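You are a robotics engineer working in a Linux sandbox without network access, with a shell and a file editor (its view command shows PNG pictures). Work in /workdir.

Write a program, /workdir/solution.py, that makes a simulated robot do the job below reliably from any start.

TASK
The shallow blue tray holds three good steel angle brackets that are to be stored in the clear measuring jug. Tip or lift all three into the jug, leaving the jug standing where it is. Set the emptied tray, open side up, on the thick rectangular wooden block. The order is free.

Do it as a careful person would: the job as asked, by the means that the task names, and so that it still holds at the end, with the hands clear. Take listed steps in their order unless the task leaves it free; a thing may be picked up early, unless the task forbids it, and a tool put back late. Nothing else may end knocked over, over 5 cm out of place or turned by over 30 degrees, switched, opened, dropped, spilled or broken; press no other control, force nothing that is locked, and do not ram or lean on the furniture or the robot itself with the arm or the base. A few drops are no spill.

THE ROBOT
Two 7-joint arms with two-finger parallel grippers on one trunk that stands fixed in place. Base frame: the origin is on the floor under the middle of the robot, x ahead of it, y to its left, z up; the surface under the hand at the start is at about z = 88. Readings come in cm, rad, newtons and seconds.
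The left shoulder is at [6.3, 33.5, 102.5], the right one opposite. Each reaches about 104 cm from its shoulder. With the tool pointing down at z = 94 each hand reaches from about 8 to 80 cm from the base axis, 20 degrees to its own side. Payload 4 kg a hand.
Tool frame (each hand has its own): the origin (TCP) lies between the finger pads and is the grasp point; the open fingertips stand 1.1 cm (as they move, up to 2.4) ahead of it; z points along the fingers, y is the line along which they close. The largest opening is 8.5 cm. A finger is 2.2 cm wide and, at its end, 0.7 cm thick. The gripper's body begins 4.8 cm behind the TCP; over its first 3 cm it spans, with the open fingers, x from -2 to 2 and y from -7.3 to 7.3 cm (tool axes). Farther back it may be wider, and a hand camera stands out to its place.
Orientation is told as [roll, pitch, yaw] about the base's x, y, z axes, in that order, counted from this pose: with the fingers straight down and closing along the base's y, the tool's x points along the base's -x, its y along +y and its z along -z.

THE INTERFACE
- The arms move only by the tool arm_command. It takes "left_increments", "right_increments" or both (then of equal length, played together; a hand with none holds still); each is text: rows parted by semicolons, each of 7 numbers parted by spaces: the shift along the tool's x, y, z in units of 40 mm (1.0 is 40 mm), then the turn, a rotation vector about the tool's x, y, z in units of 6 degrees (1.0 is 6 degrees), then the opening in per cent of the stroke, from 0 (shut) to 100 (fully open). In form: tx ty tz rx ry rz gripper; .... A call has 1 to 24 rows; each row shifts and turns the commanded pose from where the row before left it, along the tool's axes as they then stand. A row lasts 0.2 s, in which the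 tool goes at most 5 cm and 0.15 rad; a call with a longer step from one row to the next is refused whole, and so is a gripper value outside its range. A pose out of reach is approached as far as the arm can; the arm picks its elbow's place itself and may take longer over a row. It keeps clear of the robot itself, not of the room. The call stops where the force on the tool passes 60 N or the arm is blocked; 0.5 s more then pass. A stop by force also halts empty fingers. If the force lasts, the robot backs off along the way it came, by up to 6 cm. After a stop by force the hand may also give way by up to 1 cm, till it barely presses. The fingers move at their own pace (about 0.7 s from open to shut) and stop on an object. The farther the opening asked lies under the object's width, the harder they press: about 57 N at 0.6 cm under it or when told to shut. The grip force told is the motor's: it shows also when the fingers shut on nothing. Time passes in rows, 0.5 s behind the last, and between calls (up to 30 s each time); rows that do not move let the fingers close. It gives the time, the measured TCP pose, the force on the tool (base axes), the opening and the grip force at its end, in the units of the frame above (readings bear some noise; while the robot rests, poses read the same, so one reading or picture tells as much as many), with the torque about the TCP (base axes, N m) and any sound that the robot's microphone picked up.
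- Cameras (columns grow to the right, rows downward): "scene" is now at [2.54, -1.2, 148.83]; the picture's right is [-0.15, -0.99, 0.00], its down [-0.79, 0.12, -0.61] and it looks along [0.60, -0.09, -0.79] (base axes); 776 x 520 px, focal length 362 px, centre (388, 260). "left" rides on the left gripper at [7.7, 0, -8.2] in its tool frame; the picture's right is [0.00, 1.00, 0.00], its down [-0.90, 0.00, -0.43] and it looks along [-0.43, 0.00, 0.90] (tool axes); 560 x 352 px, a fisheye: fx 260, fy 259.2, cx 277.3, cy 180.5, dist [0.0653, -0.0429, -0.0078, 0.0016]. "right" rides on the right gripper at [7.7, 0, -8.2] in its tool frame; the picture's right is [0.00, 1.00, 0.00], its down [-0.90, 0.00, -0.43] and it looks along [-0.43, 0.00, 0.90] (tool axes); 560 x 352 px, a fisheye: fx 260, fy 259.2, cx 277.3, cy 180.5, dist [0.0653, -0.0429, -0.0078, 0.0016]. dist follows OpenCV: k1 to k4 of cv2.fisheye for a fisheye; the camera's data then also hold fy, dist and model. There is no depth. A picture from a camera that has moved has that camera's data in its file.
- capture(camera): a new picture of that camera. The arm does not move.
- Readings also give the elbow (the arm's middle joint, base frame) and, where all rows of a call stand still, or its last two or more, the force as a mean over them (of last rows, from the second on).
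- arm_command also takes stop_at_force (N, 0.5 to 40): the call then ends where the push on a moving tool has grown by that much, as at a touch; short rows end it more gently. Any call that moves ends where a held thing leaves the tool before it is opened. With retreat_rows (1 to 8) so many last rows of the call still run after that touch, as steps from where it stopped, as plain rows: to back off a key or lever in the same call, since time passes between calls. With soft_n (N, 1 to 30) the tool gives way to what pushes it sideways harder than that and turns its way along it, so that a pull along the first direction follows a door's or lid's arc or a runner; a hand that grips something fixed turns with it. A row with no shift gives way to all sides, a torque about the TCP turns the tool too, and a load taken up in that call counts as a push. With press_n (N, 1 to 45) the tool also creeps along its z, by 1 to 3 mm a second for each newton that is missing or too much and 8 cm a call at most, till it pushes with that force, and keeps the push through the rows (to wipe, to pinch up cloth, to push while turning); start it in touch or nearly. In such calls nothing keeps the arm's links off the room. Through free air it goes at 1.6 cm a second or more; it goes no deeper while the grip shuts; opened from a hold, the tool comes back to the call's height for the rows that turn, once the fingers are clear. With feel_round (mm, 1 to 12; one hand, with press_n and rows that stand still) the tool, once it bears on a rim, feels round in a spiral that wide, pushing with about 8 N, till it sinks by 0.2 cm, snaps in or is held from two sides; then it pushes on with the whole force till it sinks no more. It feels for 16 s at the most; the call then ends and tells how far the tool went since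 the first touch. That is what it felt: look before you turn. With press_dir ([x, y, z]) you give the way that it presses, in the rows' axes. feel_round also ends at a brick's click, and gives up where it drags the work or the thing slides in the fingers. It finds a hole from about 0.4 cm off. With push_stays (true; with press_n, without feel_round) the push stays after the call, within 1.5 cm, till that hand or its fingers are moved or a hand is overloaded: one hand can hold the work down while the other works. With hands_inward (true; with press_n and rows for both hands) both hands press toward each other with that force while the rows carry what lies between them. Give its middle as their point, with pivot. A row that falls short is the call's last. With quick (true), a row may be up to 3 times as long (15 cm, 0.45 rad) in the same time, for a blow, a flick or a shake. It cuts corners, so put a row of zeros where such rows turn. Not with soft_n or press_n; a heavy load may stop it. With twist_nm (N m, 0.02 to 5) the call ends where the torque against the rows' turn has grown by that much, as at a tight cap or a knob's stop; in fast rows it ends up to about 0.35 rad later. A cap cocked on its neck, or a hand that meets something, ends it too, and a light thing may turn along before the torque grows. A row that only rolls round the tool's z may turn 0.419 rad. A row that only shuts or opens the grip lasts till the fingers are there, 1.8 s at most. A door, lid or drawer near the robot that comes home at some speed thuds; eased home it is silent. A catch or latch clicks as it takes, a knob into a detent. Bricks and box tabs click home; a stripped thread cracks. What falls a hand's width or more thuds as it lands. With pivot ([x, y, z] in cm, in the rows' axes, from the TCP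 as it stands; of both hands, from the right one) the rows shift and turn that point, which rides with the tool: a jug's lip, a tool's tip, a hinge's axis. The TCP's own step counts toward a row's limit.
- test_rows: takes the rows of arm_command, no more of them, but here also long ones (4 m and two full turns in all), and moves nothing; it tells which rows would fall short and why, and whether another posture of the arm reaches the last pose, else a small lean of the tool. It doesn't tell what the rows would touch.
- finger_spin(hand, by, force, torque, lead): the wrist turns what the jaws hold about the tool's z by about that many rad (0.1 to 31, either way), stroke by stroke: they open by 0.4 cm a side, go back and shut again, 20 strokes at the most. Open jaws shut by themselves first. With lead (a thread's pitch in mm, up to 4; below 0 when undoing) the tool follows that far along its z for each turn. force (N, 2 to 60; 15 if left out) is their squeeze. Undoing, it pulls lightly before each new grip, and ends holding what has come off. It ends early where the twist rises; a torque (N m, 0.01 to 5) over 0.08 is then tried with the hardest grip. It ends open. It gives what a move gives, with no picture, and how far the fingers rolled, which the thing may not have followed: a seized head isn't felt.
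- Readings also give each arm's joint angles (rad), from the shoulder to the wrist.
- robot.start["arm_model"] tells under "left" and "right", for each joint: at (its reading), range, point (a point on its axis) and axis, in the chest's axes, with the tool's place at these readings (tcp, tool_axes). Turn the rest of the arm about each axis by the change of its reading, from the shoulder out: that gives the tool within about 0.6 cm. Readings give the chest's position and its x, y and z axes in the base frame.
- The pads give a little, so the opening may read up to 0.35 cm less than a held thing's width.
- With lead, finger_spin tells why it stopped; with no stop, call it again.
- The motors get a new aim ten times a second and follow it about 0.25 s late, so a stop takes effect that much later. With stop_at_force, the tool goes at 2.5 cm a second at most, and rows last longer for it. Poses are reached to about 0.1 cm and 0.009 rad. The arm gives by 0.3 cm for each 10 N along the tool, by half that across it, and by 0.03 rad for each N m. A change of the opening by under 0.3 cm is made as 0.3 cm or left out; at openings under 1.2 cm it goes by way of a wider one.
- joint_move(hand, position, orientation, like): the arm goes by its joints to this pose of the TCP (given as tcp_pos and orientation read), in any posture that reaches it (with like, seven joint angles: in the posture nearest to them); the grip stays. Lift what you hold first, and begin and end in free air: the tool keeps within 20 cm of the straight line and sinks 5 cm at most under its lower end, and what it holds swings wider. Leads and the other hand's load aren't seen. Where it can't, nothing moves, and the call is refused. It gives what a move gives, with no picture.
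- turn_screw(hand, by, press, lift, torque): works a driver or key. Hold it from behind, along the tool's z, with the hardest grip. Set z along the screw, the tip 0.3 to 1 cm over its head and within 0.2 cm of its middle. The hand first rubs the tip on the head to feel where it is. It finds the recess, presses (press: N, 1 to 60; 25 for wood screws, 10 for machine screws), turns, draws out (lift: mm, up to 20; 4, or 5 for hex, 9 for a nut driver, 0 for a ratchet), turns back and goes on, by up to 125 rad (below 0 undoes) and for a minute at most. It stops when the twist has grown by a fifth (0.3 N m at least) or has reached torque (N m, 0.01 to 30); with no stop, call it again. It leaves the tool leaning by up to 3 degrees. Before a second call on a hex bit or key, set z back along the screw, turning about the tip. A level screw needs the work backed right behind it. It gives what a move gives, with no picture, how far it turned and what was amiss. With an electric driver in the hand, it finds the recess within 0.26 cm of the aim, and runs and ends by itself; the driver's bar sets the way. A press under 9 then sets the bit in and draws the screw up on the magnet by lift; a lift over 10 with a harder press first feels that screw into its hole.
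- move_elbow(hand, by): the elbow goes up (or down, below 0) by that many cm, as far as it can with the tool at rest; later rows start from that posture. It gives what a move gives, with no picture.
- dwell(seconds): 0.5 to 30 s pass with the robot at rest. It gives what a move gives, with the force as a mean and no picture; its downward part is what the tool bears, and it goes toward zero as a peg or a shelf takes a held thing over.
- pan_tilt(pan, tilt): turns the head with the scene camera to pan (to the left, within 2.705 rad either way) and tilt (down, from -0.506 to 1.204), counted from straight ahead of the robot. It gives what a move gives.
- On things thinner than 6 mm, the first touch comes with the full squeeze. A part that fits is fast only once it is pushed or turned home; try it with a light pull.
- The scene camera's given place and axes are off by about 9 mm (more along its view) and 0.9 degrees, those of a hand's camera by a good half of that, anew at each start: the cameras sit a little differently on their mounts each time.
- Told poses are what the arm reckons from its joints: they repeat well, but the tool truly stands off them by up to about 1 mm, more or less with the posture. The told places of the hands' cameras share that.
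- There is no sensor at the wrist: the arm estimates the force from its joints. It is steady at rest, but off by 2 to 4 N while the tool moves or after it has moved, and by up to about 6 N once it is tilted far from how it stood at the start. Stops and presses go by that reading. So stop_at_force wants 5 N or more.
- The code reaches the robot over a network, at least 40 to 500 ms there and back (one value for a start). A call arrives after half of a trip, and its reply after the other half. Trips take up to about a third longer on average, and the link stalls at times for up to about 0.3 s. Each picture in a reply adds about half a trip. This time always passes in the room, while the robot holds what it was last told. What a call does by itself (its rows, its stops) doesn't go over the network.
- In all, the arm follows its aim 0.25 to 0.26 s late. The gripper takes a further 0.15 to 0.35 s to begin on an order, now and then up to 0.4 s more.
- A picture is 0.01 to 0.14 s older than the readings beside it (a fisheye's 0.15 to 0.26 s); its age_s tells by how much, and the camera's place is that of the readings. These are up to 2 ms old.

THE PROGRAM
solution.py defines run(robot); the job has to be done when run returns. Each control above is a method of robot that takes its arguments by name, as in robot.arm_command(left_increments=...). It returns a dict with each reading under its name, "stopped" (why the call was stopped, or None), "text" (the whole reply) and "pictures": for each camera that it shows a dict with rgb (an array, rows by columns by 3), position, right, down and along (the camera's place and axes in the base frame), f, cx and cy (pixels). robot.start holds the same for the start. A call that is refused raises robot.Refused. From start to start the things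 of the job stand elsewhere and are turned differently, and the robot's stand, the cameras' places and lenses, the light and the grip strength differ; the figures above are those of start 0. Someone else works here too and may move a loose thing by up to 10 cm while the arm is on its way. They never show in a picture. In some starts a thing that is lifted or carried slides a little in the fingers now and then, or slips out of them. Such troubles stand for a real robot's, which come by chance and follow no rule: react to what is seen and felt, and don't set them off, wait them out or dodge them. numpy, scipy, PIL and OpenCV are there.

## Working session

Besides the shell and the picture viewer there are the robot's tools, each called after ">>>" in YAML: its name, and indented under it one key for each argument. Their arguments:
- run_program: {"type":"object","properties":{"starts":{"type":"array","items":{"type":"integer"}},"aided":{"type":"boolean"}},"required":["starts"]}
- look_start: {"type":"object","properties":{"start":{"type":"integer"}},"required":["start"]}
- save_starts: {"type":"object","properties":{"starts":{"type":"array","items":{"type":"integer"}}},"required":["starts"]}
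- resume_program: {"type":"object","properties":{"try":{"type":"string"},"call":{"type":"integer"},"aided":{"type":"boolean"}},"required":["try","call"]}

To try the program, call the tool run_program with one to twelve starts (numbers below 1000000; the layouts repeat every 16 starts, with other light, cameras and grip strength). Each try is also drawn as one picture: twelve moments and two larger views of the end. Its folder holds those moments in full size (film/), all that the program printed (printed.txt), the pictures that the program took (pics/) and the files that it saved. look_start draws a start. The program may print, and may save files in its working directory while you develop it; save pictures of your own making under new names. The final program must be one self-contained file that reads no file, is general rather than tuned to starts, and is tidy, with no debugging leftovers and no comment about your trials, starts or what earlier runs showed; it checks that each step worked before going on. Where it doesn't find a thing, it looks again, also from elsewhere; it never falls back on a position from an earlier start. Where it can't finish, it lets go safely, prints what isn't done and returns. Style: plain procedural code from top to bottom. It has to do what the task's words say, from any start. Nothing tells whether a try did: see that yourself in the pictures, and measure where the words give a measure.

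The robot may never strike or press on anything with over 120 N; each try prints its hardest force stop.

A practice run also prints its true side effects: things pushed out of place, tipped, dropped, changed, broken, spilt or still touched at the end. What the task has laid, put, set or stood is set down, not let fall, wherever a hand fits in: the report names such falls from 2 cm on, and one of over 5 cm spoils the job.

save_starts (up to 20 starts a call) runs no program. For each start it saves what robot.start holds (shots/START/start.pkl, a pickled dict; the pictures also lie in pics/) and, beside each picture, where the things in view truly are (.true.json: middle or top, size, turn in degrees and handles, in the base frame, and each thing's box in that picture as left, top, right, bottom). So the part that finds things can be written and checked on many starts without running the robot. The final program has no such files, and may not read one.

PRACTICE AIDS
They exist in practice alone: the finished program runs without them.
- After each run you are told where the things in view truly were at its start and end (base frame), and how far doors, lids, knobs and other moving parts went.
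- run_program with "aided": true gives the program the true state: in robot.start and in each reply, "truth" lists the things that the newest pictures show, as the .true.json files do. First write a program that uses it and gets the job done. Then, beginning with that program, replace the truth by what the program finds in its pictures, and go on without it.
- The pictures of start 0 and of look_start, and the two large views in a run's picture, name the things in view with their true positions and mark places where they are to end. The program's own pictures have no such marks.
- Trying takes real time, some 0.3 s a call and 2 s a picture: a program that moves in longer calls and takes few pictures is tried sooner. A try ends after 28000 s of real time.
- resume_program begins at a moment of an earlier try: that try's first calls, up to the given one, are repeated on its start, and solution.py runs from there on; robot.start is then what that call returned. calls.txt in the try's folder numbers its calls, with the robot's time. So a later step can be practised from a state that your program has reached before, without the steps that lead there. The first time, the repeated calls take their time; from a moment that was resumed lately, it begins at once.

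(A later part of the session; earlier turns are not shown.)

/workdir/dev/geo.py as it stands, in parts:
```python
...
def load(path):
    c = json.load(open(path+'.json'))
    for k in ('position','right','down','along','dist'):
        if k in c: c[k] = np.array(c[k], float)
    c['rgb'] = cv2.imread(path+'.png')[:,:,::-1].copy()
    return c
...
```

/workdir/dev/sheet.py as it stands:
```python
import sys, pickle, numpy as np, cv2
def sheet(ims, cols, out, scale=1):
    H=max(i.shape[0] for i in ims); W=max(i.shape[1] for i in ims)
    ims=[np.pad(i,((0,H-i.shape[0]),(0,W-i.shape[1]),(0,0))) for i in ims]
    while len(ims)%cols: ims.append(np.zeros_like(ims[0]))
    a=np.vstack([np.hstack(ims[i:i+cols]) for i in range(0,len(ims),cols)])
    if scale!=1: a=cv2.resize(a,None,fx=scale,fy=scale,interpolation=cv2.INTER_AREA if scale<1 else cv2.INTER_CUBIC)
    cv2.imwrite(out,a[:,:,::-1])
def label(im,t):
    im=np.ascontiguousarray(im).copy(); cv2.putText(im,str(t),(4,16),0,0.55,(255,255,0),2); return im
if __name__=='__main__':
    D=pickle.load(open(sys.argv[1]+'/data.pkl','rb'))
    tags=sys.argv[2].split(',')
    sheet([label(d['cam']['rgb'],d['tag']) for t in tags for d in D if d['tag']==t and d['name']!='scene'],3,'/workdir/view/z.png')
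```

>>> run_program:
  starts: [8,2]
  aided: true

```text
start 8: the program ran to its end; ended at 88 s after 58 calls; force stops 0; side effects: none; picture: runs/004_start8/film.png
truly, at the start (base frame, cm): angle bracket middle [53.0, -9.5, 90.3], turned 134.0 degrees; measuring jug middle [68.3, 20.1, 95.2], turned 12.0 degrees; angle bracket middle [51.0, -4.0, 90.3], turned 180.0 degrees; angle bracket middle [47.5, 4.6, 90.3], turned -91.0 degrees; hinge tray middle [51.0, -4.0, 89.0], turned -90.0 degrees; butcher block sample middle [59.6, -30.8, 89.9], turned -85.0 degrees; red shop rag middle [41.0, -40.0, 88.3], its own corners [[46.5, -33.4, 88.1], [45.9, -33.3, 88.3], [45.9, -33.7, 88.4], [46.4, -34.0, 88.6]], 27% lying open; spare wafer downlight middle [39.0, 40.0, 88.8], turned 180.0 degrees; drain pipe coupling middle [67.3, -20.6, 147.5], turned -103.0 degrees; drain pipe coupling middle [67.3, -13.9, 147.5], turned -112.0 degrees; drain pipe coupling middle [67.2, -6.9, 147.5], turned -102.0 degrees
truly, at the end (base frame, cm): angle bracket middle [52.5, -9.4, 90.3], turned 136.0 degrees; measuring jug middle [68.3, 20.1, 95.2], turned 12.0 degrees; angle bracket middle [50.6, -3.9, 90.3], turned -179.0 degrees; angle bracket middle [46.9, 4.6, 90.3], turned -94.0 degrees; hinge tray middle [50.2, -3.9, 89.0], turned -90.0 degrees; butcher block sample middle [59.6, -30.8, 89.9], turned -85.0 degrees; outlet tester trip button middle [78.0, -11.0, 90.7], slid to -0.0 (shut 0.0, open 0.4); plug-in outlet tester middle [78.0, -11.9, 89.2], turned 180.0 degrees; voltage pen middle [79.0, -0.3, 88.9], turned -90.0 degrees; red shop rag middle [41.0, -40.0, 88.3], its own corners [[46.5, -33.4, 88.1], [45.9, -33.3, 88.3], [45.9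, -33.7, 88.4], [46.4, -34.0, 88.6]], 27% lying open; spare wafer downlight middle [39.0, 40.0, 88.8], turned 180.0 degrees; spare wafer downlight middle [39.0, 57.0, 88.8], turned 180.0 degrees
truly, parts that move: ground fault reset button slides from 0 (shut) to 4 (open) mm: -0 at the start, -0 to -0 on the way, -0 at the end; outlet tester trip button slides from 0 (shut) to 4 (open) mm: -0 at the start, -0 to -0 on the way, -0 at the end; ground fault test button slides from 0 (shut) to 4 (open) mm: -0 at the start, -0 to -0 on the way, -0 at the end; voltage pen switch turns from 0 (shut) to 48 (open) degrees: -0 at the start, -0 to -0 on the way, -0 at the end; red ball valve lever turns from 90 (shut) to 0 (open) degrees: 0 at the start, 0 to 0 on the way, 0 at the end
[]
[{'name': 'hinge tray', 'centre': [50.1, -4.0, 93.8], 'size': [22.0, 12.0, 2.0], 'yaw': -90.0, 'tilt': 1, 'foot_top_z': [92.6, 95.0]}]
STOPPED stopped in row 14 (right hand): the force on the tool changed by as much as was asked; the commanded pose now lies on the row's line, as far along as the tool got
right to [ 50.3  -14.78  90.4 ] err [ 0.05 -0.01  0.46] [0.005 0.    0.004] F [-0.4, 0.4, -0.8] w 0.29 t 62.5 ["stopped in row 14 (right hand): the force on the tool changed by as much as was asked; the commanded pose now lies on the row's line, as far along as the tool got"]
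grip 20 1.68 0.0 [-0.5, 0.3, 0.3] None []
right to [ 50.3  -14.78 100.  ] err [0.01 0.02 0.05] [-0.002  0.    -0.005] F [0.9, -0.8, 0.4] w 1.68 t 65.3 []
long clear 6.280000000000001
right to [ 44.32  -3.9  100.  ] err [-0.08  0.   -0.07] [-0.004 -0.003  0.002] F [-0.8, -1.2, 1.4] w 1.68 t 69.1 []
right to [44.32 -3.9  90.9 ] err [-0.03 -0.03  0.  ] [-0.002 -0.002 -0.   ] F [0.3, -0.2, 0.2] w 1.68 t 71.3 []
grip 0 0.29 43.0 [0.8, 0.6, -0.8] None []
right to [44.32 -3.9  92.4 ] err [0.04 0.02 0.06] [-0.004  0.006 -0.   ] F [-0.2, 0.3, -2.3] w 0.29 t 74.2 []
[{'name': 'hinge tray', 'centre': [50.2, -4.0, 90.5], 'size': [22.0, 12.0, 2.0], 'yaw': -90.0, 'tilt': 1, 'foot_top_z': [89.3, 91.6]}]
right to [44.32 -3.9  95.9 ] err [-0.05  0.05 -0.04] [-0.005  0.    -0.   ] F [0.3, -0.2, -2.7] w 0.29 t 76.5 []
[{'name': 'hinge tray', 'centre': [50.1, -4.0, 93.9], 'size': [22.0, 12.0, 2.0], 'yaw': -90.0, 'tilt': 0, 'foot_top_z': [92.8, 95.0]}]
right to [ 44.32 -11.9   95.9 ] err [ 0.01 -0.04  0.01] [ 0.003 -0.005 -0.   ] F [-0.4, 0.2, -1.5] w 0.29 t 78.7 []
right to [44.32 -3.9  95.9 ] err [ 0.02  0.04 -0.09] [ 0.002 -0.001 -0.002] F [0.3, -1.3, -2.0] w 0.29 t 80.5 []
[{'name': 'hinge tray', 'centre': [50.2, -3.9, 93.9], 'size': [22.0, 12.0, 2.0], 'yaw': -90.0, 'tilt': 1, 'foot_top_z': [92.8, 95.0]}]
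STOPPED stopped in row 14 (right hand): the force on the tool changed by as much as was asked; the commanded pose now lies on the row's line, as far along as the tool got
right to [44.32 -3.9  90.4 ] err [0.04 0.06 0.51] [ 0.005 -0.004 -0.   ] F [-0.4, -1.0, -0.2] w 0.29 t 84.7 ["stopped in row 14 (right hand): the force on the tool changed by as much as was asked; the commanded pose now lies on the row's line, as far along as the tool got"]
grip 20 1.68 0.0 [-0.2, -0.2, 0.9] None []
right to [ 44.32  -3.9  100.  ] err [ 0.05 -0.09  0.03] [ 0.002  0.004 -0.   ] F [-0.8, 0.4, 0.2] w 1.68 t 87.5 []

start 2: the program ran to its end; ended at 80 s after 58 calls; force stops 0; side effects: none; picture: runs/004_start2/film.png
truly, at the start (base frame, cm): angle bracket middle [39.7, -1.7, 90.3], turned -128.0 degrees; measuring jug middle [57.4, 36.1, 95.2], turned 52.0 degrees; angle bracket middle [41.0, 6.0, 90.3], turned 180.0 degrees; angle bracket middle [41.0, 12.5, 90.3], turned 180.0 degrees; hinge tray middle [41.0, 6.0, 89.0], turned -90.0 degrees; butcher block sample middle [65.3, -20.0, 89.9], turned 99.0 degrees; red ball valve middle [70.9, -19.0, 123.5], turned -96.0 degrees; red shop rag middle [31.0, -30.0, 88.3], its own corners [[36.5, -23.4, 88.1], [35.9, -23.3, 88.3], [35.9, -23.7, 88.4], [36.4, -24.0, 88.6]], 27% lying open; blue ball valve lever middle [71.2, -35.0, 126.2], turned to -0.0 degrees (shut 90.0, open 0.0); ground fault test button middle [76.3, -10.0, 112.0], slid to -0.0 (shut 0.0, open 0.4); spare wafer downlight middle [29.0, 50.0, 88.8], turned 180.0 degrees; ground fault reset button middle [76.3, -10.0, 108.0], slid to -0.0 (shut 0.0, open 0.4)
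truly, at the end (base frame, cm): angle bracket middle [39.6, -1.8, 90.3], turned -128.0 degrees; measuring jug middle [57.4, 36.1, 95.2], turned 52.0 degrees; angle bracket middle [40.9, 5.9, 90.3], turned -180.0 degrees; angle bracket middle [40.9, 12.4, 90.3], turned 180.0 degrees; hinge tray middle [40.9, 5.9, 89.0], turned -90.0 degrees; butcher block sample middle [65.3, -20.0, 89.9], turned 99.0 degrees; outlet tester trip button middle [68.0, -1.0, 90.7], slid to -0.0 (shut 0.0, open 0.4); plug-in outlet tester middle [68.0, -1.9, 89.2], turned 180.0 degrees; voltage pen middle [69.0, 9.7, 88.9], turned -90.0 degrees; spare wafer downlight middle [29.0, 50.0, 88.8], turned 180.0 degrees; red shop rag middle [31.0, -30.0, 88.3], its own corners [[36.5, -23.4, 88.1], [35.9, -23.3, 88.3], [35.9, -23.7, 88.4], [36.4, -24.0, 88.6]], 27% lying open; light colour dial middle [47.9, 54.0, 91.0], turned to 0.0 degrees (shut 0.0, open 120.0); spare wafer downlight middle [29.0, 67.0, 88.8], turned 180.0 degrees; downlight test switch middle [47.7, 66.0, 90.6], turned to -0.0 degrees (shut 0.0, open 48.0)
truly, parts that move: blue ball valve lever turns from 90 (shut) to 0 (open) degrees: -0 at the start, -0 to -0 on the way, -0 at the end; ground fault test button slides from 0 (shut) to 4 (open) mm: -0 at the start, -0 to -0 on the way, -0 at the end; ground fault reset button slides from 0 (shut) to 4 (open) mm: -0 at the start, -0 to -0 on the way, -0 at the end; light colour dial turns from 0 (shut) to 120 (open) degrees: 0 at the start, 0 to 0 on the way, 0 at the end; downlight test switch turns from 0 (shut) to 48 (open) degrees: -0 at the start, -0 to -0 on the way, -0 at the end; outlet tester trip button slides from 0 (shut) to 4 (open) mm: -0 at the start,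 -0 to -0 on the way, -0 at the end
4 []
[{'name': 'hinge tray', 'centre': [41.0, 5.7, 94.0], 'size': [22.0, 12.0, 2.0], 'yaw': -90.0, 'tilt': 1, 'foot_top_z': [92.8, 95.3]}]
STOPPED stopped in row 15 (right hand): the force on the tool changed by as much as was asked; the commanded pose now lies on the row's line, as far along as the tool got
right to [42.9  -4.98 90.4 ] err [0.06 0.04 0.5 ] [0.002 0.002 0.002] F [0.2, -0.6, -0.5] w 0.29 t 57.4 ["stopped in row 15 (right hand): the force on the tool changed by as much as was asked; the commanded pose now lies on the row's line, as far along as the tool got"]
grip 20 1.68 0.0 [0.4, -0.2, 0.5] None []
right to [ 42.9   -4.98 100.  ] err [-0.05 -0.02  0.03] [ 0.005 -0.002 -0.007] F [1.8, -0.5, 0.7] w 1.68 t 60.0 []
long clear 5.980000000000004
right to [ 35.12   6.   100.  ] err [ 0.07 -0.09 -0.03] [-0.004  0.003 -0.001] F [0.2, -1.1, -0.8] w 1.68 t 63.3 []
right to [35.12  6.   90.9 ] err [-0.05  0.06 -0.12] [-0.005  0.005  0.002] F [0.1, 0.0, 0.8] w 1.68 t 65.3 []
grip 0 0.29 39.8 [-0.3, -0.3, 0.4] None []
right to [35.12  6.   92.4 ] err [-0.02  0.02 -0.06] [-0.003  0.002  0.002] F [0.9, -0.7, -2.7] w 0.29 t 68.2 []
[{'name': 'hinge tray', 'centre': [41.0, 5.9, 90.5], 'size': [22.0, 12.0, 2.0], 'yaw': -90.0, 'tilt': 0, 'foot_top_z': [89.4, 91.6]}]
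right to [35.12  6.   95.9 ] err [-0.02 -0.02  0.  ] [-0.002 -0.004  0.002] F [1.2, -1.3, -2.5] w 0.29 t 70.2 []
[{'name': 'hinge tray', 'centre': [40.9, 5.9, 94.0], 'size': [22.0, 12.0, 2.0], 'yaw': -90.0, 'tilt': 1, 'foot_top_z': [92.9, 95.1]}]
right to [35.12 -2.   95.9 ] err [-0.04 -0.03  0.04] [-0.    -0.002 -0.007] F [-0.3, -0.1, -1.9] w 0.29 t 71.8 []
right to [35.12  6.   95.9 ] err [-0.01  0.09 -0.11] [-0.002  0.001  0.002] F [0.6, -1.1, -2.1] w 0.29 t 73.4 []
[{'name': 'hinge tray', 'centre': [40.9, 6.0, 93.9], 'size': [22.0, 12.0, 2.0], 'yaw': -90.0, 'tilt': 1, 'foot_top_z': [92.8, 95.0]}]
STOPPED stopped in row 14 (right hand): the force on the tool changed by as much as was asked; the commanded pose now lies on the row's line, as far along as the tool got
right to [35.12  6.   90.4 ] err [-0.04  0.02  0.47] [ 0.004 -0.002  0.002] F [0.5, -0.2, -0.8] w 0.29 t 77.3 ["stopped in row 14 (right hand): the force on the tool changed by as much as was asked; the commanded pose now lies on the row's line, as far along as the tool got"]
grip 20 1.68 0.0 [0.1, -0.5, -0.3] None []
right to [ 35.12   6.   100.  ] err [ 0.05 -0.07  0.  ] [-0.002  0.003  0.002] F [-0.6, -1.7, -0.6] w 1.68 t 79.7 []
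```

```bash
cd /workdir; head -14 runs/004_start8/printed.txt | cut -c1-170; grep -n -E "left the tool|heard|slid|slip" runs/004_*/printed.txt | cut -c1-200; python3 dev/sheet.py runs/004_start8 held0,held1
```

```text
left to [ 28  47 125] err [ 0.02  0.02 -0.04] [-0.003 -0.001 -0.002] F [-0.9, 1.0, -0.2] w 8.51 t 2.7 []
long clear 5.880000000000003
right to [ 45.12  -4.   100.  ] err [ 0.06 -0.01 -0.01] [ 0.     0.003 -0.   ] F [0.3, -0.7, 0.6] w 1.68 t 6.6 []
right to [45.12 -4.   91.1 ] err [-0.07 -0.06 -0.03] [-0.005 -0.002  0.002] F [0.5, -0.3, 2.0] w 1.68 t 8.6 []
grip 0 0.29 43.1 [0.0, -0.5, 1.6] None []
right to [45.12 -4.   92.6 ] err [-0.01  0.02  0.03] [-0.003 -0.     0.002] F [-0.2, 0.6, -1.2] w 0.29 t 11.4 []
[{'name': 'hinge tray', 'centre': [51.0, -3.9, 90.5], 'size': [22.0, 12.0, 2.0], 'yaw': -90.0, 'tilt': 0, 'foot_top_z': [89.4, 91.5]}]
right to [45.12 -4.   96.1 ] err [ 0.04 -0.03 -0.01] [0.003 0.002 0.002] F [-0.5, -0.3, -1.3] w 0.32 t 13.6 []
[{'name': 'hinge tray', 'centre': [51.0, -4.0, 93.0], 'size': [22.0, 12.0, 2.0], 'yaw': -90.0, 'tilt': 3, 'foot_top_z': [91.5, 94.5]}]
right to [ 45.12 -12.    96.1 ] err [-0.03  0.05 -0.01] [-0.002 -0.002 -0.007] F [1.1, 0.1, -0.6] w 0.32 t 15.6 []
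right to [45.12 -4.   96.1 ] err [-0.06  0.06 -0.07] [-0.002  0.002  0.002] F [0.3, -0.7, -1.6] w 0.32 t 17.3 []
[{'name': 'hinge tray', 'centre': [50.9, -3.9, 92.9], 'size': [22.0, 12.0, 2.0], 'yaw': -90.0, 'tilt': 3, 'foot_top_z': [91.4, 94.5]}]
STOPPED stopped in row 13 (right hand): the force on the tool changed by as much as was asked; the commanded pose now lies on the row's line, as far along as the tool got
right to [45.12 -4.   90.6 ] err [0.09 0.05 1.17] [ 0.012 -0.007 -0.   ] F [0.2, -0.5, 1.6] w 0.29 t 21.2 ["stopped in row 13 (right hand): the force on the tool changed 
runs/004_start8/printed.txt:23:STOPPED stopped in row 5 (right hand): the held thing left the tool; the commanded pose is now the measured one
runs/004_start8/printed.txt:24:right to [45.12 -3.9  95.85] err [-0.05 -0.01 -0.63] [-0.    -0.005 -0.   ] F [-0.7, -0.1, -0.6] w 0.0 t 32.8 ['stopped in row 5 (right hand): the held thing left the to
```

```bash
cd /workdir/dev; cat > p1_motion.py <<'EOF'
"""Lift three angle brackets from the blue tray into the jug, then set the tray on the wooden block.

Lengths are in cm, angles in rad, all in the base frame. A hand's pose is the vector
[x, y, z, yaw, lean x, lean y]; a thing's frame is the pair (middle, axes as columns).
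"""
import itertools

import cv2
import numpy as np
from scipy import ndimage
from scipy.optimize import least_squares, minimize
from scipy.spatial.transform import Rotation

BENCH = 88.0
TRAY = np.array([11.0, 6.0, 1.0])       # half sizes
TRAY_WALL = 0.3
BLOCK = np.array([10.0, 7.5, 1.9])
SHEET = 0.25                            # a bracket has two legs of 4 x 3 cm, this thick
LEGS = [(np.array([0, 0, SHEET / 2 - 2]), np.array([2, 1.5, SHEET / 2])),
        (np.array([SHEET / 2 - 2, 0, 0]), np.array([SHEET / 2, 1.5, 2]))]
RIM_Z, RIM_R, FOOT_R = BENCH + 14.5, 6.0, 4.8
SHELVES = {"left": [(143.0, 26.0)], "right": [(143.0, 26.0), (120.0, 13.0)]}  # underside, depth from the wall

SIDE = {"left": 1, "right": -1}
UPPER_ARM, FOREARM, WRIST = 42.1, 31.4, 31.0
STROKE = 8.5
TIP = 2.4                               # nearly shut fingertips, ahead of the TCP
CAMERA = np.array([7.7, 0.0, -8.2])
TRAVEL_Z = RIM_Z + 7.5
DOWN = np.diag([-1.0, 1.0, -1.0])
UP = np.array([0.0, 0.0, 1.0])


class Trouble(Exception):
    """A step did not work out."""


# ---------------------------------------------------------------- geometry

def unit(v):
    return v / (np.linalg.norm(v, axis=-1, keepdims=True) + 1e-9)


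def wrap(angle, low=-np.pi, span=2 * np.pi):
    return (angle - low) % span + low


def turned(yaw):
    return Rotation.from_euler("z", yaw).as_matrix()


def yaw_of(axes):
    return np.arctan2(axes[1, 0], axes[0, 0])


def tilt_of(axes):
    return np.arccos(np.clip(axes[2, 2], -1, 1))


def place(frame, points):
    return frame[0] + np.asarray(points) @ frame[1].T


def local(frame, points):
    return (np.asarray(points) - frame[0]) @ frame[1]


def nudged(frame, change):
    return frame[0] + change[:3], Rotation.from_rotvec(change[3:]).as_matrix() @ frame[1]


def corners(half):
    return np.array(list(itertools.product((-1, 1), repeat=3))) * half


def box_distance(points, half):
    out = np.abs(points) - half
    return np.linalg.norm(np.maximum(out, 0), axis=-1) + np.minimum(out.max(-1), 0)


# ---------------------------------------------------------------- poses and moves

def tool_axes(pose):
    return Rotation.from_rotvec([pose[5], -pose[4], 0]).as_matrix() @ turned(pose[3]) @ DOWN


def tool_frame(pose):
    return pose[:3], tool_axes(pose)


def arm_span(hand, pose):
    """From the shoulder to the wrist."""
    return pose[:3] - WRIST * tool_axes(pose)[:, 2] - [6.3, 33.5 * SIDE[hand], 102.5]


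def heading(hand, pose):
    span = arm_span(hand, pose)
    return np.arctan2(span[1], span[0])


def spin(hand, pose):
    """How far the hand is turned from the end of its last joint, where the camera faces the shoulder."""
    return SIDE[hand] * (pose[3] - heading(hand, pose))


def make_pose(hand, position, axes, near_spin=np.pi):
    along = axes[:, 2]
    lean = unit(along[:2]) * np.arccos(np.clip(-along[2], -1, 1))
    upright = Rotation.from_rotvec([-lean[1], lean[0], 0]).as_matrix() @ axes @ DOWN
    pose = np.r_[position, yaw_of(upright), lean]
    pose[3] = heading(hand, pose) + SIDE[hand] * wrap(spin(hand, pose), near_spin - np.pi)
    return pose


def measured_frame(reading, hand):
    axes = Rotation.from_euler("xyz", reading[hand + "_orientation"]).as_matrix() @ DOWN
    return np.array(reading[hand + "_tcp_pos"], float), axes


def pose_now(job, hand):
    reading = job["reading"]
    return make_pose(hand, *measured_frame(reading, hand), np.pi - reading[hand + "_joint angles"][6])


def hand_balls(opening):
    """The hand and wrist as balls in the tool's frame: rows of x, y, z, radius."""
    gap = opening / 2
    tip = np.sqrt(5.75 ** 2 - (gap - 0.55) ** 2) - 3.3
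    half = [(x, gap + r, tip - back, r) for x in (r0 for r0 in (-0.7, 0, 0.7))
            for back, r in ((0.38, 0.38), (1.1, 0.5), (2.0, 0.65), (3.2, 0.75))]
    joint, knuckle = np.array([0, gap + 2.5, tip - 5.1, 0.9]), np.array([0, 5.6 + 0.2 * gap, -6.4 - 0.6 * gap, 0.9])
    half += [joint + (knuckle - joint) * s for s in np.linspace(0, 1, 5)]
    half += [(0.9, gap + 0.8, tip - 4.7, 1.1), (-0.9, gap + 0.8, tip - 4.7, 1.1), (0, 1.2, -7.6, 3.0),
             (5.5, 2.5, -16, 3.0)]
    middle = [(8.2, 0, -9.3, 2.3), (5.5, 0, -11, 1.5), (0, 0, -11.5, 4.0)]
    middle += [(0, 0, -z, 4.5) for z in (15, 19, 23, 27)] + [(0, 0, -WRIST, 5.5)]
    return np.vstack([half, np.array(half) * [1, -1, 1, 1], middle])


def shelf_room(job, hand, pose):
    """The least distance from the wrist to the wall and to the shelves that hang on it."""
    balls = hand_balls(0)[-8:]
    at = place(tool_frame(pose), balls[:, :3])
    from_wall = job["wall"] - at[:, 0]
    rooms = [np.hypot(np.maximum(from_wall - depth, 0), np.maximum(z - at[:, 2], 0)) for z, depth in SHELVES[hand]]
    return (np.min(rooms + [from_wall], axis=0) - balls[:, 3]).min()


def strain(hand, pose):
    """Over 0 where the arm nears its full length or the wrist its full bend, over 1 beyond them."""
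    span = arm_span(hand, pose)
    length = np.linalg.norm(span)
    bow = np.arccos(np.clip((length ** 2 + FOREARM ** 2 - UPPER_ARM ** 2) / (2 * length * FOREARM), -1, 1))
    bend = np.arccos(span @ tool_axes(pose)[:, 2] / length) - bow
    return max((length - 69.0) / 4.0, (bend - 1.8) / 0.22)


def easy_pose(job, hand, point, turn, held=np.zeros(3)):
    """The least leaning pose, at ease and clear of the shelves, that has the tool's point `held` at `point`."""
    outward = unit(np.asarray(point[:2]) - [6.3, 33.5 * SIDE[hand]])
    for lean in np.arange(0, 1.0, 0.04):
        for way in (outward, unit(outward + [2, 0])):
            pose = np.r_[point, np.arctan2(outward[1], outward[0]) + SIDE[hand] * turn, lean * way]
            pose[:3] -= tool_axes(pose) @ held
            if strain(hand, pose) <= 0 and shelf_room(job, hand, pose) > 2.5:
                return pose
    raise Trouble("%s is out of the %s hand's reach" % (np.round(point), hand))


def path_rows(poses, opening, speed):
    """Rows for arm_command that lead through the poses, easing in and out of each stretch."""
    rows = []
    for a, b in zip(poses, poses[1:]):
        need = max(np.linalg.norm(b[:3] - a[:3]) / (0.2 * speed), np.linalg.norm(b[3:] - a[3:]) / 0.12)
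        steps = np.ones(max(1, int(np.ceil(need)))) if need < 3 else np.r_[0.5, np.ones(int(np.ceil(need)) - 1), 0.5]
        chain = [tool_frame(a + (b - a) * s) for s in np.r_[0, np.cumsum(steps) / steps.sum()]]
        for here, there in zip(chain, chain[1:]):
            turn = Rotation.from_matrix(here[1].T @ there[1]).as_rotvec(degrees=True)
            rows.append(np.r_[local(here, there[0]) / 4, turn / 6, min(100, 100 * opening / STROKE)])
    return rows


def as_text(rows):
    return "; ".join(" ".join("%.4f" % value for value in row) for row in rows)


def move(job, hand, poses, speed=18.0, **guard):
    """Go through the poses with the grip as it is. Returns why the move was stopped, or None."""
    rows = path_rows([pose_now(job, hand)] + list(poses), job["opening"][hand], speed)
    for first in range(0, len(rows), 24):
        job["reading"] = job["robot"].arm_command(**{hand + "_increments": as_text(rows[first:first + 24])}, **guard)
        if job["reading"]["stopped"]:
            return job["reading"]["stopped"]
    return None


def set_grip(job, hand, opening):
    """Open or shut the fingers; returns the opening that they came to."""
    job["opening"][hand] = opening
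    row = [0] * 6 + [min(100, 100 * opening / STROKE)]
    job["reading"] = job["robot"].arm_command(**{hand + "_increments": as_text([row])})
    return job["reading"][hand + "_width"]


def in_reach(job, hand, poses):
    """Ask the robot whether the arm can follow this path from where it is."""
    poses = [pose_now(job, hand)] + list(poses)
    chain = [tool_frame(poses[0])]
    for a, b in zip(poses, poses[1:]):
        parts = int(np.linalg.norm(b[3:] - a[3:]) / 0.8) + 1
        chain += [tool_frame(a + (b - a) * (i + 1) / parts) for i in range(parts)]
    rows = [np.r_[local(here, there[0]) / 4, Rotation.from_matrix(here[1].T @ there[1]).as_rotvec(degrees=True) / 6, 50]
            for here, there in zip(chain, chain[1:])]
    return "fall short" not in job["robot"].test_rows(**{hand + "_increments": as_text(rows)})["text"]


def backed(pose, distance):
    """The pose drawn back along the fingers."""
    return np.r_[pose[:3] - distance * tool_axes(pose)[:, 2], pose[3:]]


def raised(job, hand, pose, z=TRAVEL_Z):
    """The pose lifted to the height of travel, leaning as much as that takes."""
    high = easy_pose(job, hand, np.r_[pose[:2], max(z, pose[2])], 0)
    high[3] = pose[3]
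    return high
EOF
cat > dbg.py <<'EOF'


# ---------------------------------------------------------------- development harness
import pickle, time, traceback
DATA = []
class Spy:
    def __init__(self, robot):
        self.r = robot; self.start = robot.start; self.Refused = robot.Refused; self.last = robot.start; self.seen = {}; self.tag = ''; self.n = 0
        self.truth = robot.start.get('truth', [])
        for c in ('left', 'right', 'scene'):
            self.keep(c, robot.start, 'start')
    def keep(self, c, r, tag):
        cam = dict(r['pictures'][c]); cam.pop('rgb')
        DATA.append(dict(tag=tag, name=c, n=self.n, cam=cam, truth=r.get('truth', []), r={k: v for k, v in self.last.items() if k not in ('pictures', 'truth', 'text', 'arm_model')}))
        self.truth = r.get('truth', [])
        for t in self.truth:
            if t['name'] in ('hinge tray', 'measuring jug', 'butcher block sample', 'red shop rag', 'voltage pen', 'plug-in outlet tester'):
                old = self.seen.get(t['name'])
                if old is not None and np.linalg.norm(np.array(old['centre'])-t['centre']) > 0.45:
                    print('  #moved', t['name'], old['centre'], old.get('yaw'), '->', t['centre'], t.get('yaw'), t.get('tilt'), 'at', self.last['clock'], tag)
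                self.seen[t['name']] = t
    def __getattr__(self, name):
        f = getattr(self.r, name)
        def call(**kw):
            r = f(**kw); self.n += 1
            if 'clock' in r:
                self.last = r
                ex = [l[:150] for l in r['text'].split('\n') if not l.startswith(('left_', 'right_', 'chest', 'head', 'clock', 'left joints', 'right joints'))]
                if ex: print('  #call', self.n, r['clock'], ex, r['left_tcp_pos'], r['right_tcp_pos'])
            if name == 'capture': self.keep(kw['camera'], r, self.tag)
            if name == 'test_rows' and 'short' in r['text']: print('  #test', r['text'][:170])
            return r
        return call
_run = run
def run(robot):
    spy = Spy(robot)
    try: _run(spy)
    except Exception: traceback.print_exc(); print(traceback.format_exc())
    finally:
        pickle.dump(DATA, open('data.pkl', 'wb'))
        print('#end', spy.last['clock'], spy.n, 'calls'); print('.'*1500)
EOF
cat > collect.py <<'EOF'
def named(job, n): return [t for t in job['robot'].truth if t['name'] == n]
def snap(job, c, tag):
    job['robot'].tag = tag
    return job['robot'].capture(camera=c)['pictures'][c]
def jug_axis(j): return np.array(j['centre'][:2]) - 1.5*np.array([np.cos(np.radians(j['yaw'])), np.sin(np.radians(j['yaw']))])
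def park(job, hand):
    move(job, hand, [np.array([28, 47*SIDE[hand], 124, SIDE[hand]*1.0, 0, 0])])
def view_pose(job, hand, target, dist, ahead, aside, turn):
    d = unit(np.array([-np.tan(ahead), np.tan(aside), 1.0]))
    return easy_pose(job, hand, np.array(target, float), turn, CAMERA + dist*d)
def run(robot):
    job = dict(robot=robot, reading=robot.start, opening={'left': STROKE, 'right': STROKE})
    job['wall'] = named(job, 'hinge tray')[0]['centre'][0] + 36
    rng = np.random.default_rng(int(abs(robot.start['pictures']['scene']['f'])*10))
    park(job, 'right'); park(job, 'left')
    robot.pan_tilt(pan=0.0, tilt=0.85)
    snap(job, 'scene', 'scene0')
    J = jug_axis(named(job, 'measuring jug')[0]); T = np.array(named(job, 'hinge tray')[0]['centre'])
    move(job, 'left', [view_pose(job, 'left', [*J, RIM_Z], 22, 0.3, 0, 0.4)]); snap(job, 'left', 'jug0')
    move(job, 'left', [view_pose(job, 'left', [*J, RIM_Z], 22, 0.2, 0.4, 0.4)]); snap(job, 'left', 'jug1')
    for i, (ah, asd) in enumerate([(0.05, -0.3), (0.45, 0.3)]):
        move(job, 'left', [view_pose(job, 'left', T, 30, ah, asd, 0.6)]); snap(job, 'left', 'tray%d' % i)
    for k in range(3):
        tray = named(job, 'hinge tray')[0]
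        bs = [b for b in named(job, 'angle bracket') if abs(b['centre'][0]-tray['centre'][0]) < 6 and abs(b['centre'][1]-tray['centre'][1]) < 11 and b['tilt'] < 5]
        if not bs: break
        b = max(bs, key=lambda b: b['centre'][1])
        a = np.radians(b['yaw']); P = b['centre'][:2] - 1.87*np.array([np.cos(a), np.sin(a)])
        g = np.r_[P, 92.9, a-np.pi/2, 0, 0]
        g[3] = heading('left', g) + wrap(spin('left', g), 0.25, np.pi)
        job['opening']['left'] = 1.6
        move(job, 'left', [raised(job, 'left', g), backed(g, 6)]); snap(job, 'left', 'pre%d' % k)
        move(job, 'left', [g], stop_at_force=8)
        print('width', set_grip(job, 'left', 0))
        st = move(job, 'left', [backed(g, 5), raised(job, 'left', g)], 10); snap(job, 'left', 'held%d' % k)
        if k == 0:
            if not st: st = move(job, 'left', [easy_pose(job, 'left', [*J, TRAVEL_Z-3], 0.5, np.array([0, 0, 3.]))], 10)
            snap(job, 'left', 'over')
            if named(job, 'measuring jug'): J = jug_axis(named(job, 'measuring jug')[0])
            if not st: move(job, 'left', [easy_pose(job, 'left', [*J, RIM_Z], 0.5, np.array([0, 0, -1.]))], 8)
            set_grip(job, 'left', 1.3)
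            move(job, 'left', [backed(pose_now(job, 'left'), 7)])
            job['opening']['left'] = STROKE
            move(job, 'left', [view_pose(job, 'left', [*J, RIM_Z], 22, 0.3, 0, 0.4)]); snap(job, 'left', 'in0')
        else:
            s = rng.uniform(0.2, 0.72); Q = P + (J-P)*s + rng.normal(0, 2, 2)
            if np.linalg.norm(Q-J) < 9: Q = J + 9*unit(Q-J)
            q = easy_pose(job, 'left', [*Q, TRAVEL_Z], rng.uniform(0.4, 2.5)); q[4:] += rng.normal(0, 0.3, 2)
            if strain('left', q) > 0: q = easy_pose(job, 'left', [*Q, TRAVEL_Z], 0.8)
            if not st: move(job, 'left', [q], 10)
            set_grip(job, 'left', STROKE)
            print('let go at', pose_now(job, 'left').round(1))
            park(job, 'left'); snap(job, 'scene', 'scene_drop%d' % k)
            old = job.setdefault('old', [])
            bs = [b for b in named(job, 'angle bracket') if np.linalg.norm(b['centre'][:2]-J) > 5 and all(np.linalg.norm(np.array(b['centre'])-o) > 1 for o in old) and b['centre'][2] > 88]
            b = min(bs, key=lambda b: np.linalg.norm(b['centre'][:2]-Q)); old.append(np.array(b['centre']))
            print('landed', b['centre'], b['yaw'], b['tilt'])
            C = np.array([*b['centre'][:2], 89.5]) + np.r_[rng.normal(0, 1, 2), 0]
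            for i, (ah, asd) in enumerate([(0.0, -0.35), (0.5, 0.0), (0.05, 0.4)]):
                move(job, 'left', [view_pose(job, 'left', C, 27, ah, asd, 0.5)]); snap(job, 'left', 'drop%d_%d' % (k, i))
        move(job, 'left', [view_pose(job, 'left', T, 30, 0.2, 0, 0.6)]); snap(job, 'left', 'after%d' % k)
    park(job, 'left')
    snap(job, 'scene', 'scene1')
    B = np.array(named(job, 'butcher block sample')[0]['centre']); T = np.array(named(job, 'hinge tray')[0]['centre'])
    move(job, 'right', [view_pose(job, 'right', B, 30, 0.3, 0, 0.5)]); snap(job, 'right', 'block0')
    move(job, 'right', [view_pose(job, 'right', B, 30, 0.2, -0.35, 0.5)]); snap(job, 'right', 'block1')
    for i, (ah, asd) in enumerate([(0.05, 0.3), (0.4, -0.2)]):
        move(job, 'right', [view_pose(job, 'right', T, 30, ah, asd, 0.6+i)]); snap(job, 'right', 'trayr%d' % i)
    park(job, 'right')
EOF
cat p1_motion.py collect.py dbg.py > ../solution.py
```

```text
(no output)
```

>>> run_program:
  starts: [0,9]
  aided: true

```text
start 0: the program ran to its end; ended at 130 s after 74 calls; force stops 0; side effects: none; picture: runs/005_start0/film.png
truly, at the start (base frame, cm): angle bracket middle [46.7, -16.2, 90.3], turned -106.0 degrees; measuring jug middle [34.7, 13.7, 95.2], turned -82.0 degrees; angle bracket middle [46.0, -9.0, 90.3], turned 180.0 degrees; angle bracket middle [44.6, -3.5, 90.3], turned -91.0 degrees; hinge tray middle [46.0, -9.0, 89.0], turned -90.0 degrees; butcher block sample middle [66.0, -35.7, 89.9], turned -179.0 degrees; red shop rag middle [36.0, -45.0, 88.3], its own corners [[41.5, -38.4, 88.1], [40.9, -38.3, 88.3], [40.9, -38.7, 88.4], [41.4, -39.0, 88.6]], 27% lying open; voltage pen middle [74.0, -5.3, 88.9], turned -90.0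 degrees
truly, at the end (base frame, cm): angle bracket middle [46.7, -16.2, 90.3], turned -106.0 degrees; measuring jug middle [34.7, 13.8, 95.2], turned -82.0 degrees; angle bracket middle [45.2, 9.8, 90.0], turned 77.0 degrees; angle bracket middle [33.6, 13.0, 90.4], turned -103.0 degrees; hinge tray middle [46.0, -9.0, 89.0], turned -90.0 degrees; butcher block sample middle [66.0, -35.7, 89.9], turned -179.0 degrees; test pump lever middle [50.4, -72.0, 111.3], turned to -0.0 degrees (shut 0.0, open 32.0); spare wafer downlight middle [34.0, 52.0, 88.8], turned 180.0 degrees; red shop rag middle [36.0, -45.0, 88.3], its own corners [[41.5, -38.4, 88.1], [40.9, -38.3, 88.3], [40.9, -38.7, 88.4], [41.4, -39.0, 88.6]], 27% lying open; spare wafer downlight middle [34.0, 35.0, 88.8], turned 180.0 degrees; range hood fan rotor middle [52.0, 63.6, 94.5], turned to -0.0 degrees (shut 0.0, open 360.0); downlight test switch middle [52.7, 51.0, 90.6], turned to -0.0 degrees (shut 0.0, open 48.0); light colour dial middle [52.9, 39.0, 91.0], turned to 0.0 degrees (shut 0.0, open 120.0)
truly, parts that move: test pump lever turns from 0 (shut) to 32 (open) degrees: -0 at the start, -0 to -0 on the way, -0 at the end; range hood fan rotor turns from 0 (shut) to 360 (open) degrees: -0 at the start, -0 to -0 on the way, -0 at the end; downlight test switch turns from 0 (shut) to 48 (open) degrees: -0 at the start, -0 to -0 on the way, -0 at the end; light colour dial turns from 0 (shut) to 120 (open) degrees: 0 at the start, 0 to 0 on the way, 0 at the end; ground fault reset button slides from 0 (shut) to 4 (open) mm: -0 at the start, -0 to -0 on the way, -0 at the end; ground fault test button slides from 0 (shut) to 4 (open) mm: -0 at the start, -0 to -0 on the way, -0 at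 the end; voltage pen switch turns from 0 (shut) to 48 (open) degrees: -0 at the start, -0 to -0 on the way, -0 at the end; outlet tester trip button slides from 0 (shut) to 4 (open) mm: -0 at the start, -0 to -0 on the way, -0 at the end
width 0.24
  #call 22 36.4 ['heard: thud'] [34.64, 15.15, 101.47] [27.94, -46.96, 124.02]
width 0.24
  #call 35 61.4 ['heard: thud'] [47.01, -3.13, 110.01] [27.95, -46.96, 124.02]
let go at [ 4.7e+01 -3.1e+00  1.1e+02  1.0e-01  0.0e+00 -0.0e+00]
landed [47.6, -4.6, 90.3] 98.0 0
width 0.24
  #call 53 94.0 ['heard: thud'] [42.57, 7.39, 110.01] [27.95, -46.97, 124.02]
let go at [ 4.26e+01  7.40e+00  1.10e+02  1.20e+00 -1.00e-01  0.00e+00]
landed [45.2, 9.8, 90.0] 77.0 90
#end 129.6 74 calls
............................................................................................................................................................................................................................................................................................................................................................................................................................................................................................................................................................................................................................................................................................................................................................................................................................................................................................................................................................................................................................................................................................................................................................................................................................................................................................................................................................................................................................................................................................................................................................

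start 9: the program ran to its end; ended at 117 s after 74 calls; force stops 0; side effects: none; picture: runs/005_start9/film.png
truly, at the start (base frame, cm): angle bracket middle [54.1, -1.9, 90.3], turned -16.0 degrees; measuring jug middle [79.0, 32.4, 95.2], turned -38.0 degrees; angle bracket middle [56.0, 6.0, 90.3], turned 180.0 degrees; angle bracket middle [59.5, 13.2, 90.3], turned 173.0 degrees; hinge tray middle [56.0, 6.0, 89.0], turned -90.0 degrees; butcher block sample middle [63.5, -23.7, 89.9], turned 19.0 degrees; red shop rag middle [46.0, -30.0, 88.3], its own corners [[51.5, -23.4, 88.1], [50.9, -23.3, 88.3], [50.9, -23.7, 88.4], [51.4, -24.0, 88.6]], 27% lying open
truly, at the end (base frame, cm): angle bracket middle [54.1, -1.9, 90.3], turned -16.0 degrees; measuring jug middle [79.1, 32.8, 95.2], turned -33.0 degrees; angle bracket middle [58.4, 9.5, 90.3], turned -105.0 degrees; angle bracket middle [81.4, 22.0, 90.0], turned -28.0 degrees; hinge tray middle [56.0, 6.0, 89.0], turned -90.0 degrees; butcher block sample middle [63.5, -23.7, 89.9], turned 19.0 degrees; test pump lever middle [60.4, -57.0, 111.3], turned to -0.0 degrees (shut 0.0, open 32.0); spare wafer downlight middle [44.0, 50.0, 88.8], turned 180.0 degrees; spare wafer downlight middle [44.0, 67.0, 88.8], turned 180.0 degrees; red shop rag middle [46.0, -30.0, 88.3], its own corners [[51.5, -23.4, 88.1], [50.9, -23.3, 88.3], [50.9, -23.7, 88.4], [51.4, -24.0, 88.6]], 27% lying open
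truly, parts that move: test pump lever turns from 0 (shut) to 32 (open) degrees: -0 at the start, -0 to -0 on the way, -0 at the end; light colour dial turns from 0 (shut) to 120 (open) degrees: 0 at the start, 0 to 0 on the way, 0 at the end; downlight test switch turns from 0 (shut) to 48 (open) degrees: -0 at the start, -0 to -0 on the way, -0 at the end; voltage pen switch turns from 0 (shut) to 48 (open) degrees: -0 at the start, -0 to -0 on the way, -0 at the end; outlet tester trip button slides from 0 (shut) to 4 (open) mm: -0 at the start, -0 to -0 on the way, -0 at the end; ground fault test button slides from 0 (shut) to 4 (open) mm: -0 at the start, -0 to -0 on the way, -0 at the end; ground fault reset button slides from 0 (shut) to 4 (open) mm: -0 at the start, -0 to -0 on the way, -0 at the end; red ball valve lever turns from 90 (shut) to 0 (open) degrees: 0 at the start, 0 to 0 on the way, 0 at the end
width 0.0
width 0.23
  #call 35 55.6 ['heard: thud'] [67.87, 19.79, 110.06] [28.05, -47.03, 123.99]
let go at [6.790e+01 1.980e+01 1.101e+02 2.000e+00 2.000e-01 1.000e-01]
landed [81.4, 22.0, 90.0] -28.0 0
width 0.23
  #call 53 85.8 ['heard: thud'] [69.36, 21.74, 110.02] [28.05, -47.03, 123.99]
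let go at [ 6.94e+01  2.17e+01  1.10e+02  6.00e-01  4.00e-01 -1.00e-01]
landed [58.4, 9.5, 90.3] -105.0 90
#end 117.0 74 calls
............................................................................................................................................................................................................................................................................................................................................................................................................................................................................................................................................................................................................................................................................................................................................................................................................................................................................................................................................................................................................................................................................................................................................................................................................................................................................................................................................................................................................................................................................................................................................................
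```

```bash
cd /workdir; for d in runs/005*; do echo $d; cut -c1-260 $d/printed.txt | grep -v '^\.\.\.'; done; ls runs/005_start0/pics | head -12; du -sh runs/*; df -h . | tail -1
```

```text
runs/005_start0
width 0.24
  #call 22 36.4 ['heard: thud'] [34.64, 15.15, 101.47] [27.94, -46.96, 124.02]
width 0.24
  #call 35 61.4 ['heard: thud'] [47.01, -3.13, 110.01] [27.95, -46.96, 124.02]
let go at [ 4.7e+01 -3.1e+00  1.1e+02  1.0e-01  0.0e+00 -0.0e+00]
landed [47.6, -4.6, 90.3] 98.0 0
width 0.24
  #call 53 94.0 ['heard: thud'] [42.57, 7.39, 110.01] [27.95, -46.97, 124.02]
let go at [ 4.26e+01  7.40e+00  1.10e+02  1.20e+00 -1.00e-01  0.00e+00]
landed [45.2, 9.8, 90.0] 77.0 90
#end 129.6 74 calls
runs/005_start9
width 0.0
width 0.23
  #call 35 55.6 ['heard: thud'] [67.87, 19.79, 110.06] [28.05, -47.03, 123.99]
let go at [6.790e+01 1.980e+01 1.101e+02 2.000e+00 2.000e-01 1.000e-01]
landed [81.4, 22.0, 90.0] -28.0 0
width 0.23
  #call 53 85.8 ['heard: thud'] [69.36, 21.74, 110.02] [28.05, -47.03, 123.99]
let go at [ 6.94e+01  2.17e+01  1.10e+02  6.00e-01  4.00e-01 -1.00e-01]
landed [58.4, 9.5, 90.3] -105.0 90
#end 117.0 74 calls
000_left.json
000_left.png
000_right.json
000_right.png
000_scene.json
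000_scene.png
005_scene.json
005_scene.png
007_left.json
007_left.png
010_left.json
010_left.png
11M	runs/002_start2
37M	runs/003_start8
21M	runs/004_start2
21M	runs/004_start8
15M	runs/005_start0
15M	runs/005_start9
/dev/vda        252G  1.5G   80G   2% /
```

```bash
cd /workdir; sed -i "s/; print('.'\*1500)/; print(' '*1500)/" dev/dbg.py; cat > dev/data.py <<'EOF'
import pickle, glob, os, numpy as np, cv2
def load_run(d):
    D = pickle.load(open(d+'/data.pkl', 'rb'))
    for e in D:
        e['run'] = os.path.basename(d)
        if 'rgb' not in e['cam']:
            f = '%s/pics/%03d_%s.png' % (d, e['n']+1 if e['n'] else 0, e['name'])
            e['cam']['rgb'] = cv2.imread(f)[:, :, ::-1].copy()
    return D
def get(D, tag, name=None):
    for e in D:
        if e['tag'] == tag and (name is None or e['name'] == name): return e
def named(e, n): return [t for t in e['truth'] if t['name'] == n]
EOF
cd dev; python3 -c "
from data import *; from sheet import *
D=load_run('../runs/005_start9')
for t in ('tray1','pre0','held0','after0','drop1_0','drop2_0'): print(t,[(b['centre'],b['yaw'],b['tilt']) for b in named(get(D,t),'angle bracket')])
print([(e['tag'],j['centre'],j['yaw']) for e in D for j in named(e,'measuring jug') if e['tag'] in ('over','in0','after0','scene_drop1','scene_drop2')])
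E=load_run('../runs/005_start0')
sheet([label(get(D,t)['cam']['rgb'],t) for t in ('pre0','held0','over','drop1_0','drop1_1','drop1_2')]+[label(get(E,t)['cam']['rgb'],t) for t in ('over','in0','drop2_1')],3,'../view/z.png')
"
```

```text
[ WARN:0@0.056] global loadsave.cpp:275 findDecoder imread_('../runs/005_start9/pics/009_left.png'): can't open/read file: check file path/integrity
Traceback (most recent call last):
  File "<string>", line 3, in <module>
    D=load_run('../runs/005_start9')
  File "/workdir/dev/data.py", line 8, in load_run
    e['cam']['rgb'] = cv2.imread(f)[:, :, ::-1].copy()
                      ~~~~~~~~~~~~~^^^^^^^^^^^^
TypeError: 'NoneType' object is not subscriptable
```

View /workdir/view/z.png

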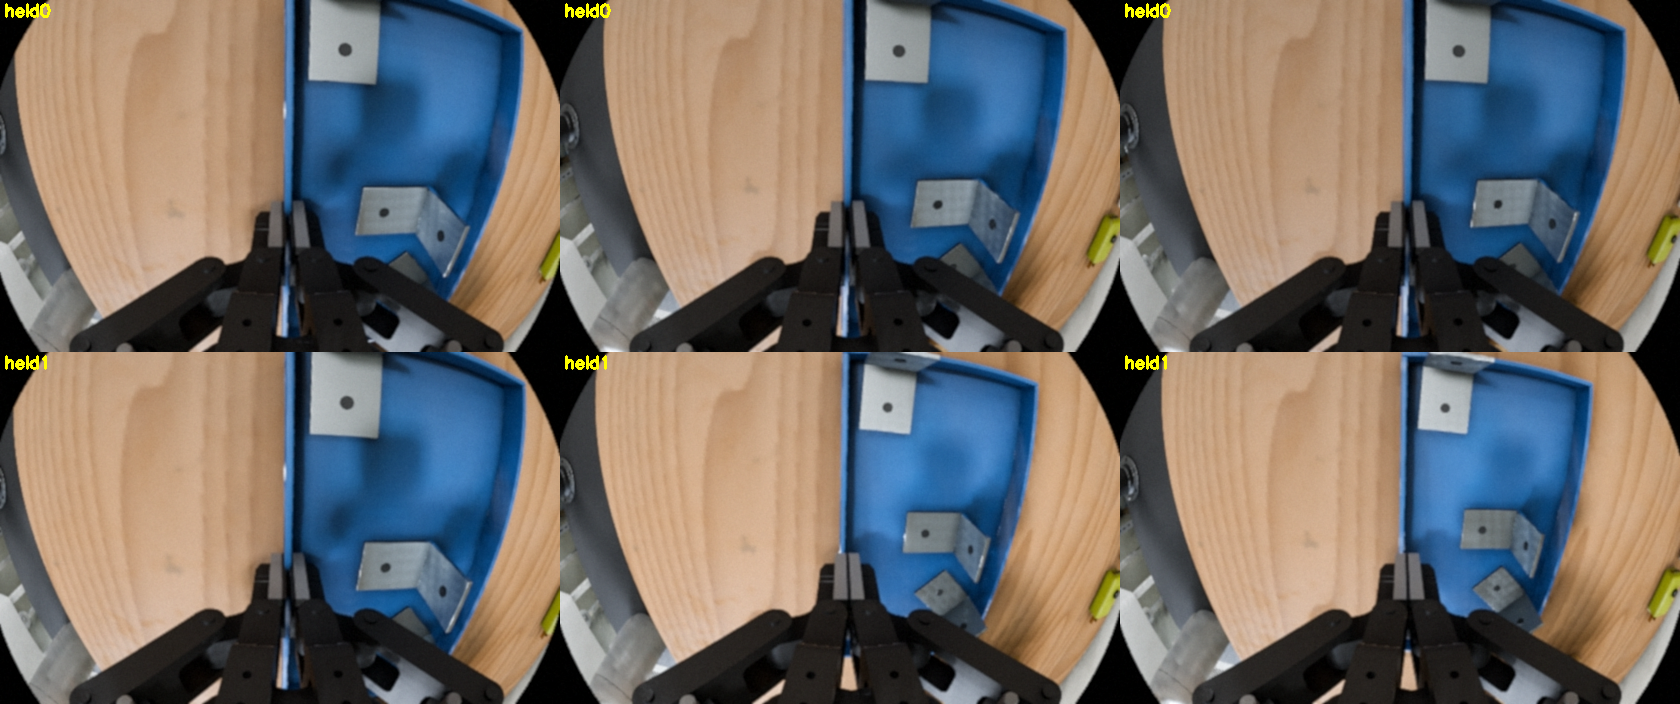

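```bash
cd /workdir/dev; python3 - <<'EOF'
s=open('data.py').read()
s=s.replace("""    for e in D:
        e['run']""","""    files = {c: sorted(glob.glob('%s/pics/*_%s.png' % (d, c))) for c in ('left', 'right', 'scene')}
    for e in D:
        e['run']""").replace("""f = '%s/pics/%03d_%s.png' % (d, e['n']+1 if e['n'] else 0, e['name'])""","f = files[e['name']].pop(0)")
open('data.py','w').write(s)
EOF
python3 -c "
from data import *; from sheet import *
D=load_run('../runs/005_start9')
for t in ('tray1','pre0','held0','after0','drop1_0','drop2_0'): print(t,[(b['centre'],b['yaw'],b['tilt']) for b in named(get(D,t),'angle bracket')])
print([(e['tag'],j['centre'],j['yaw']) for e in D for j in named(e,'measuring jug') if e['tag'] in ('over','in0','after0','scene_drop1','scene_drop2')])
E=load_run('../runs/005_start0')
sheet([label(get(D,t)['cam']['rgb'],t) for t in ('pre0','held0','over','drop1_0','drop1_1','drop1_2')]+[label(get(E,t)['cam']['rgb'],t) for t in ('over','in0','drop2_1')],3,'../view/z.png')
"
```

```text
tray1 [([54.1, -1.9, 90.3], -16.0, 0), ([56.0, 6.0, 90.3], 180.0, 0), ([59.5, 13.2, 90.3], 173.0, 0)]
pre0 [([54.1, -1.9, 90.3], -16.0, 0), ([56.0, 6.0, 90.3], 180.0, 0), ([53.8, 12.9, 90.3], 172.0, 0)]
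held0 [([54.1, -1.9, 90.3], -16.0, 0), ([56.0, 6.0, 90.3], 180.0, 0), ([53.8, 12.9, 90.3], 172.0, 0)]
after0 [([54.1, -1.9, 90.3], -16.0, 0), ([56.0, 6.0, 90.3], 180.0, 0), ([53.8, 12.9, 90.3], 172.0, 0)]
drop1_0 [([54.1, -1.9, 90.3], -16.0, 0), ([56.0, 6.0, 90.3], 180.0, 0), ([81.4, 22.0, 90.0], -28.0, 0)]
drop2_0 [([54.1, -1.9, 90.3], -16.0, 0), ([58.4, 9.5, 90.3], -105.0, 90), ([81.4, 22.0, 90.0], -28.0, 0)]
[('over', [79.0, 32.4, 95.2], -38.0), ('in0', [79.0, 32.4, 95.2], -38.0), ('after0', [79.0, 32.4, 95.2], -38.0), ('scene_drop1', [79.0, 32.4, 95.2], -38.0), ('scene_drop2', [79.1, 32.8, 95.2], -33.0)]
```

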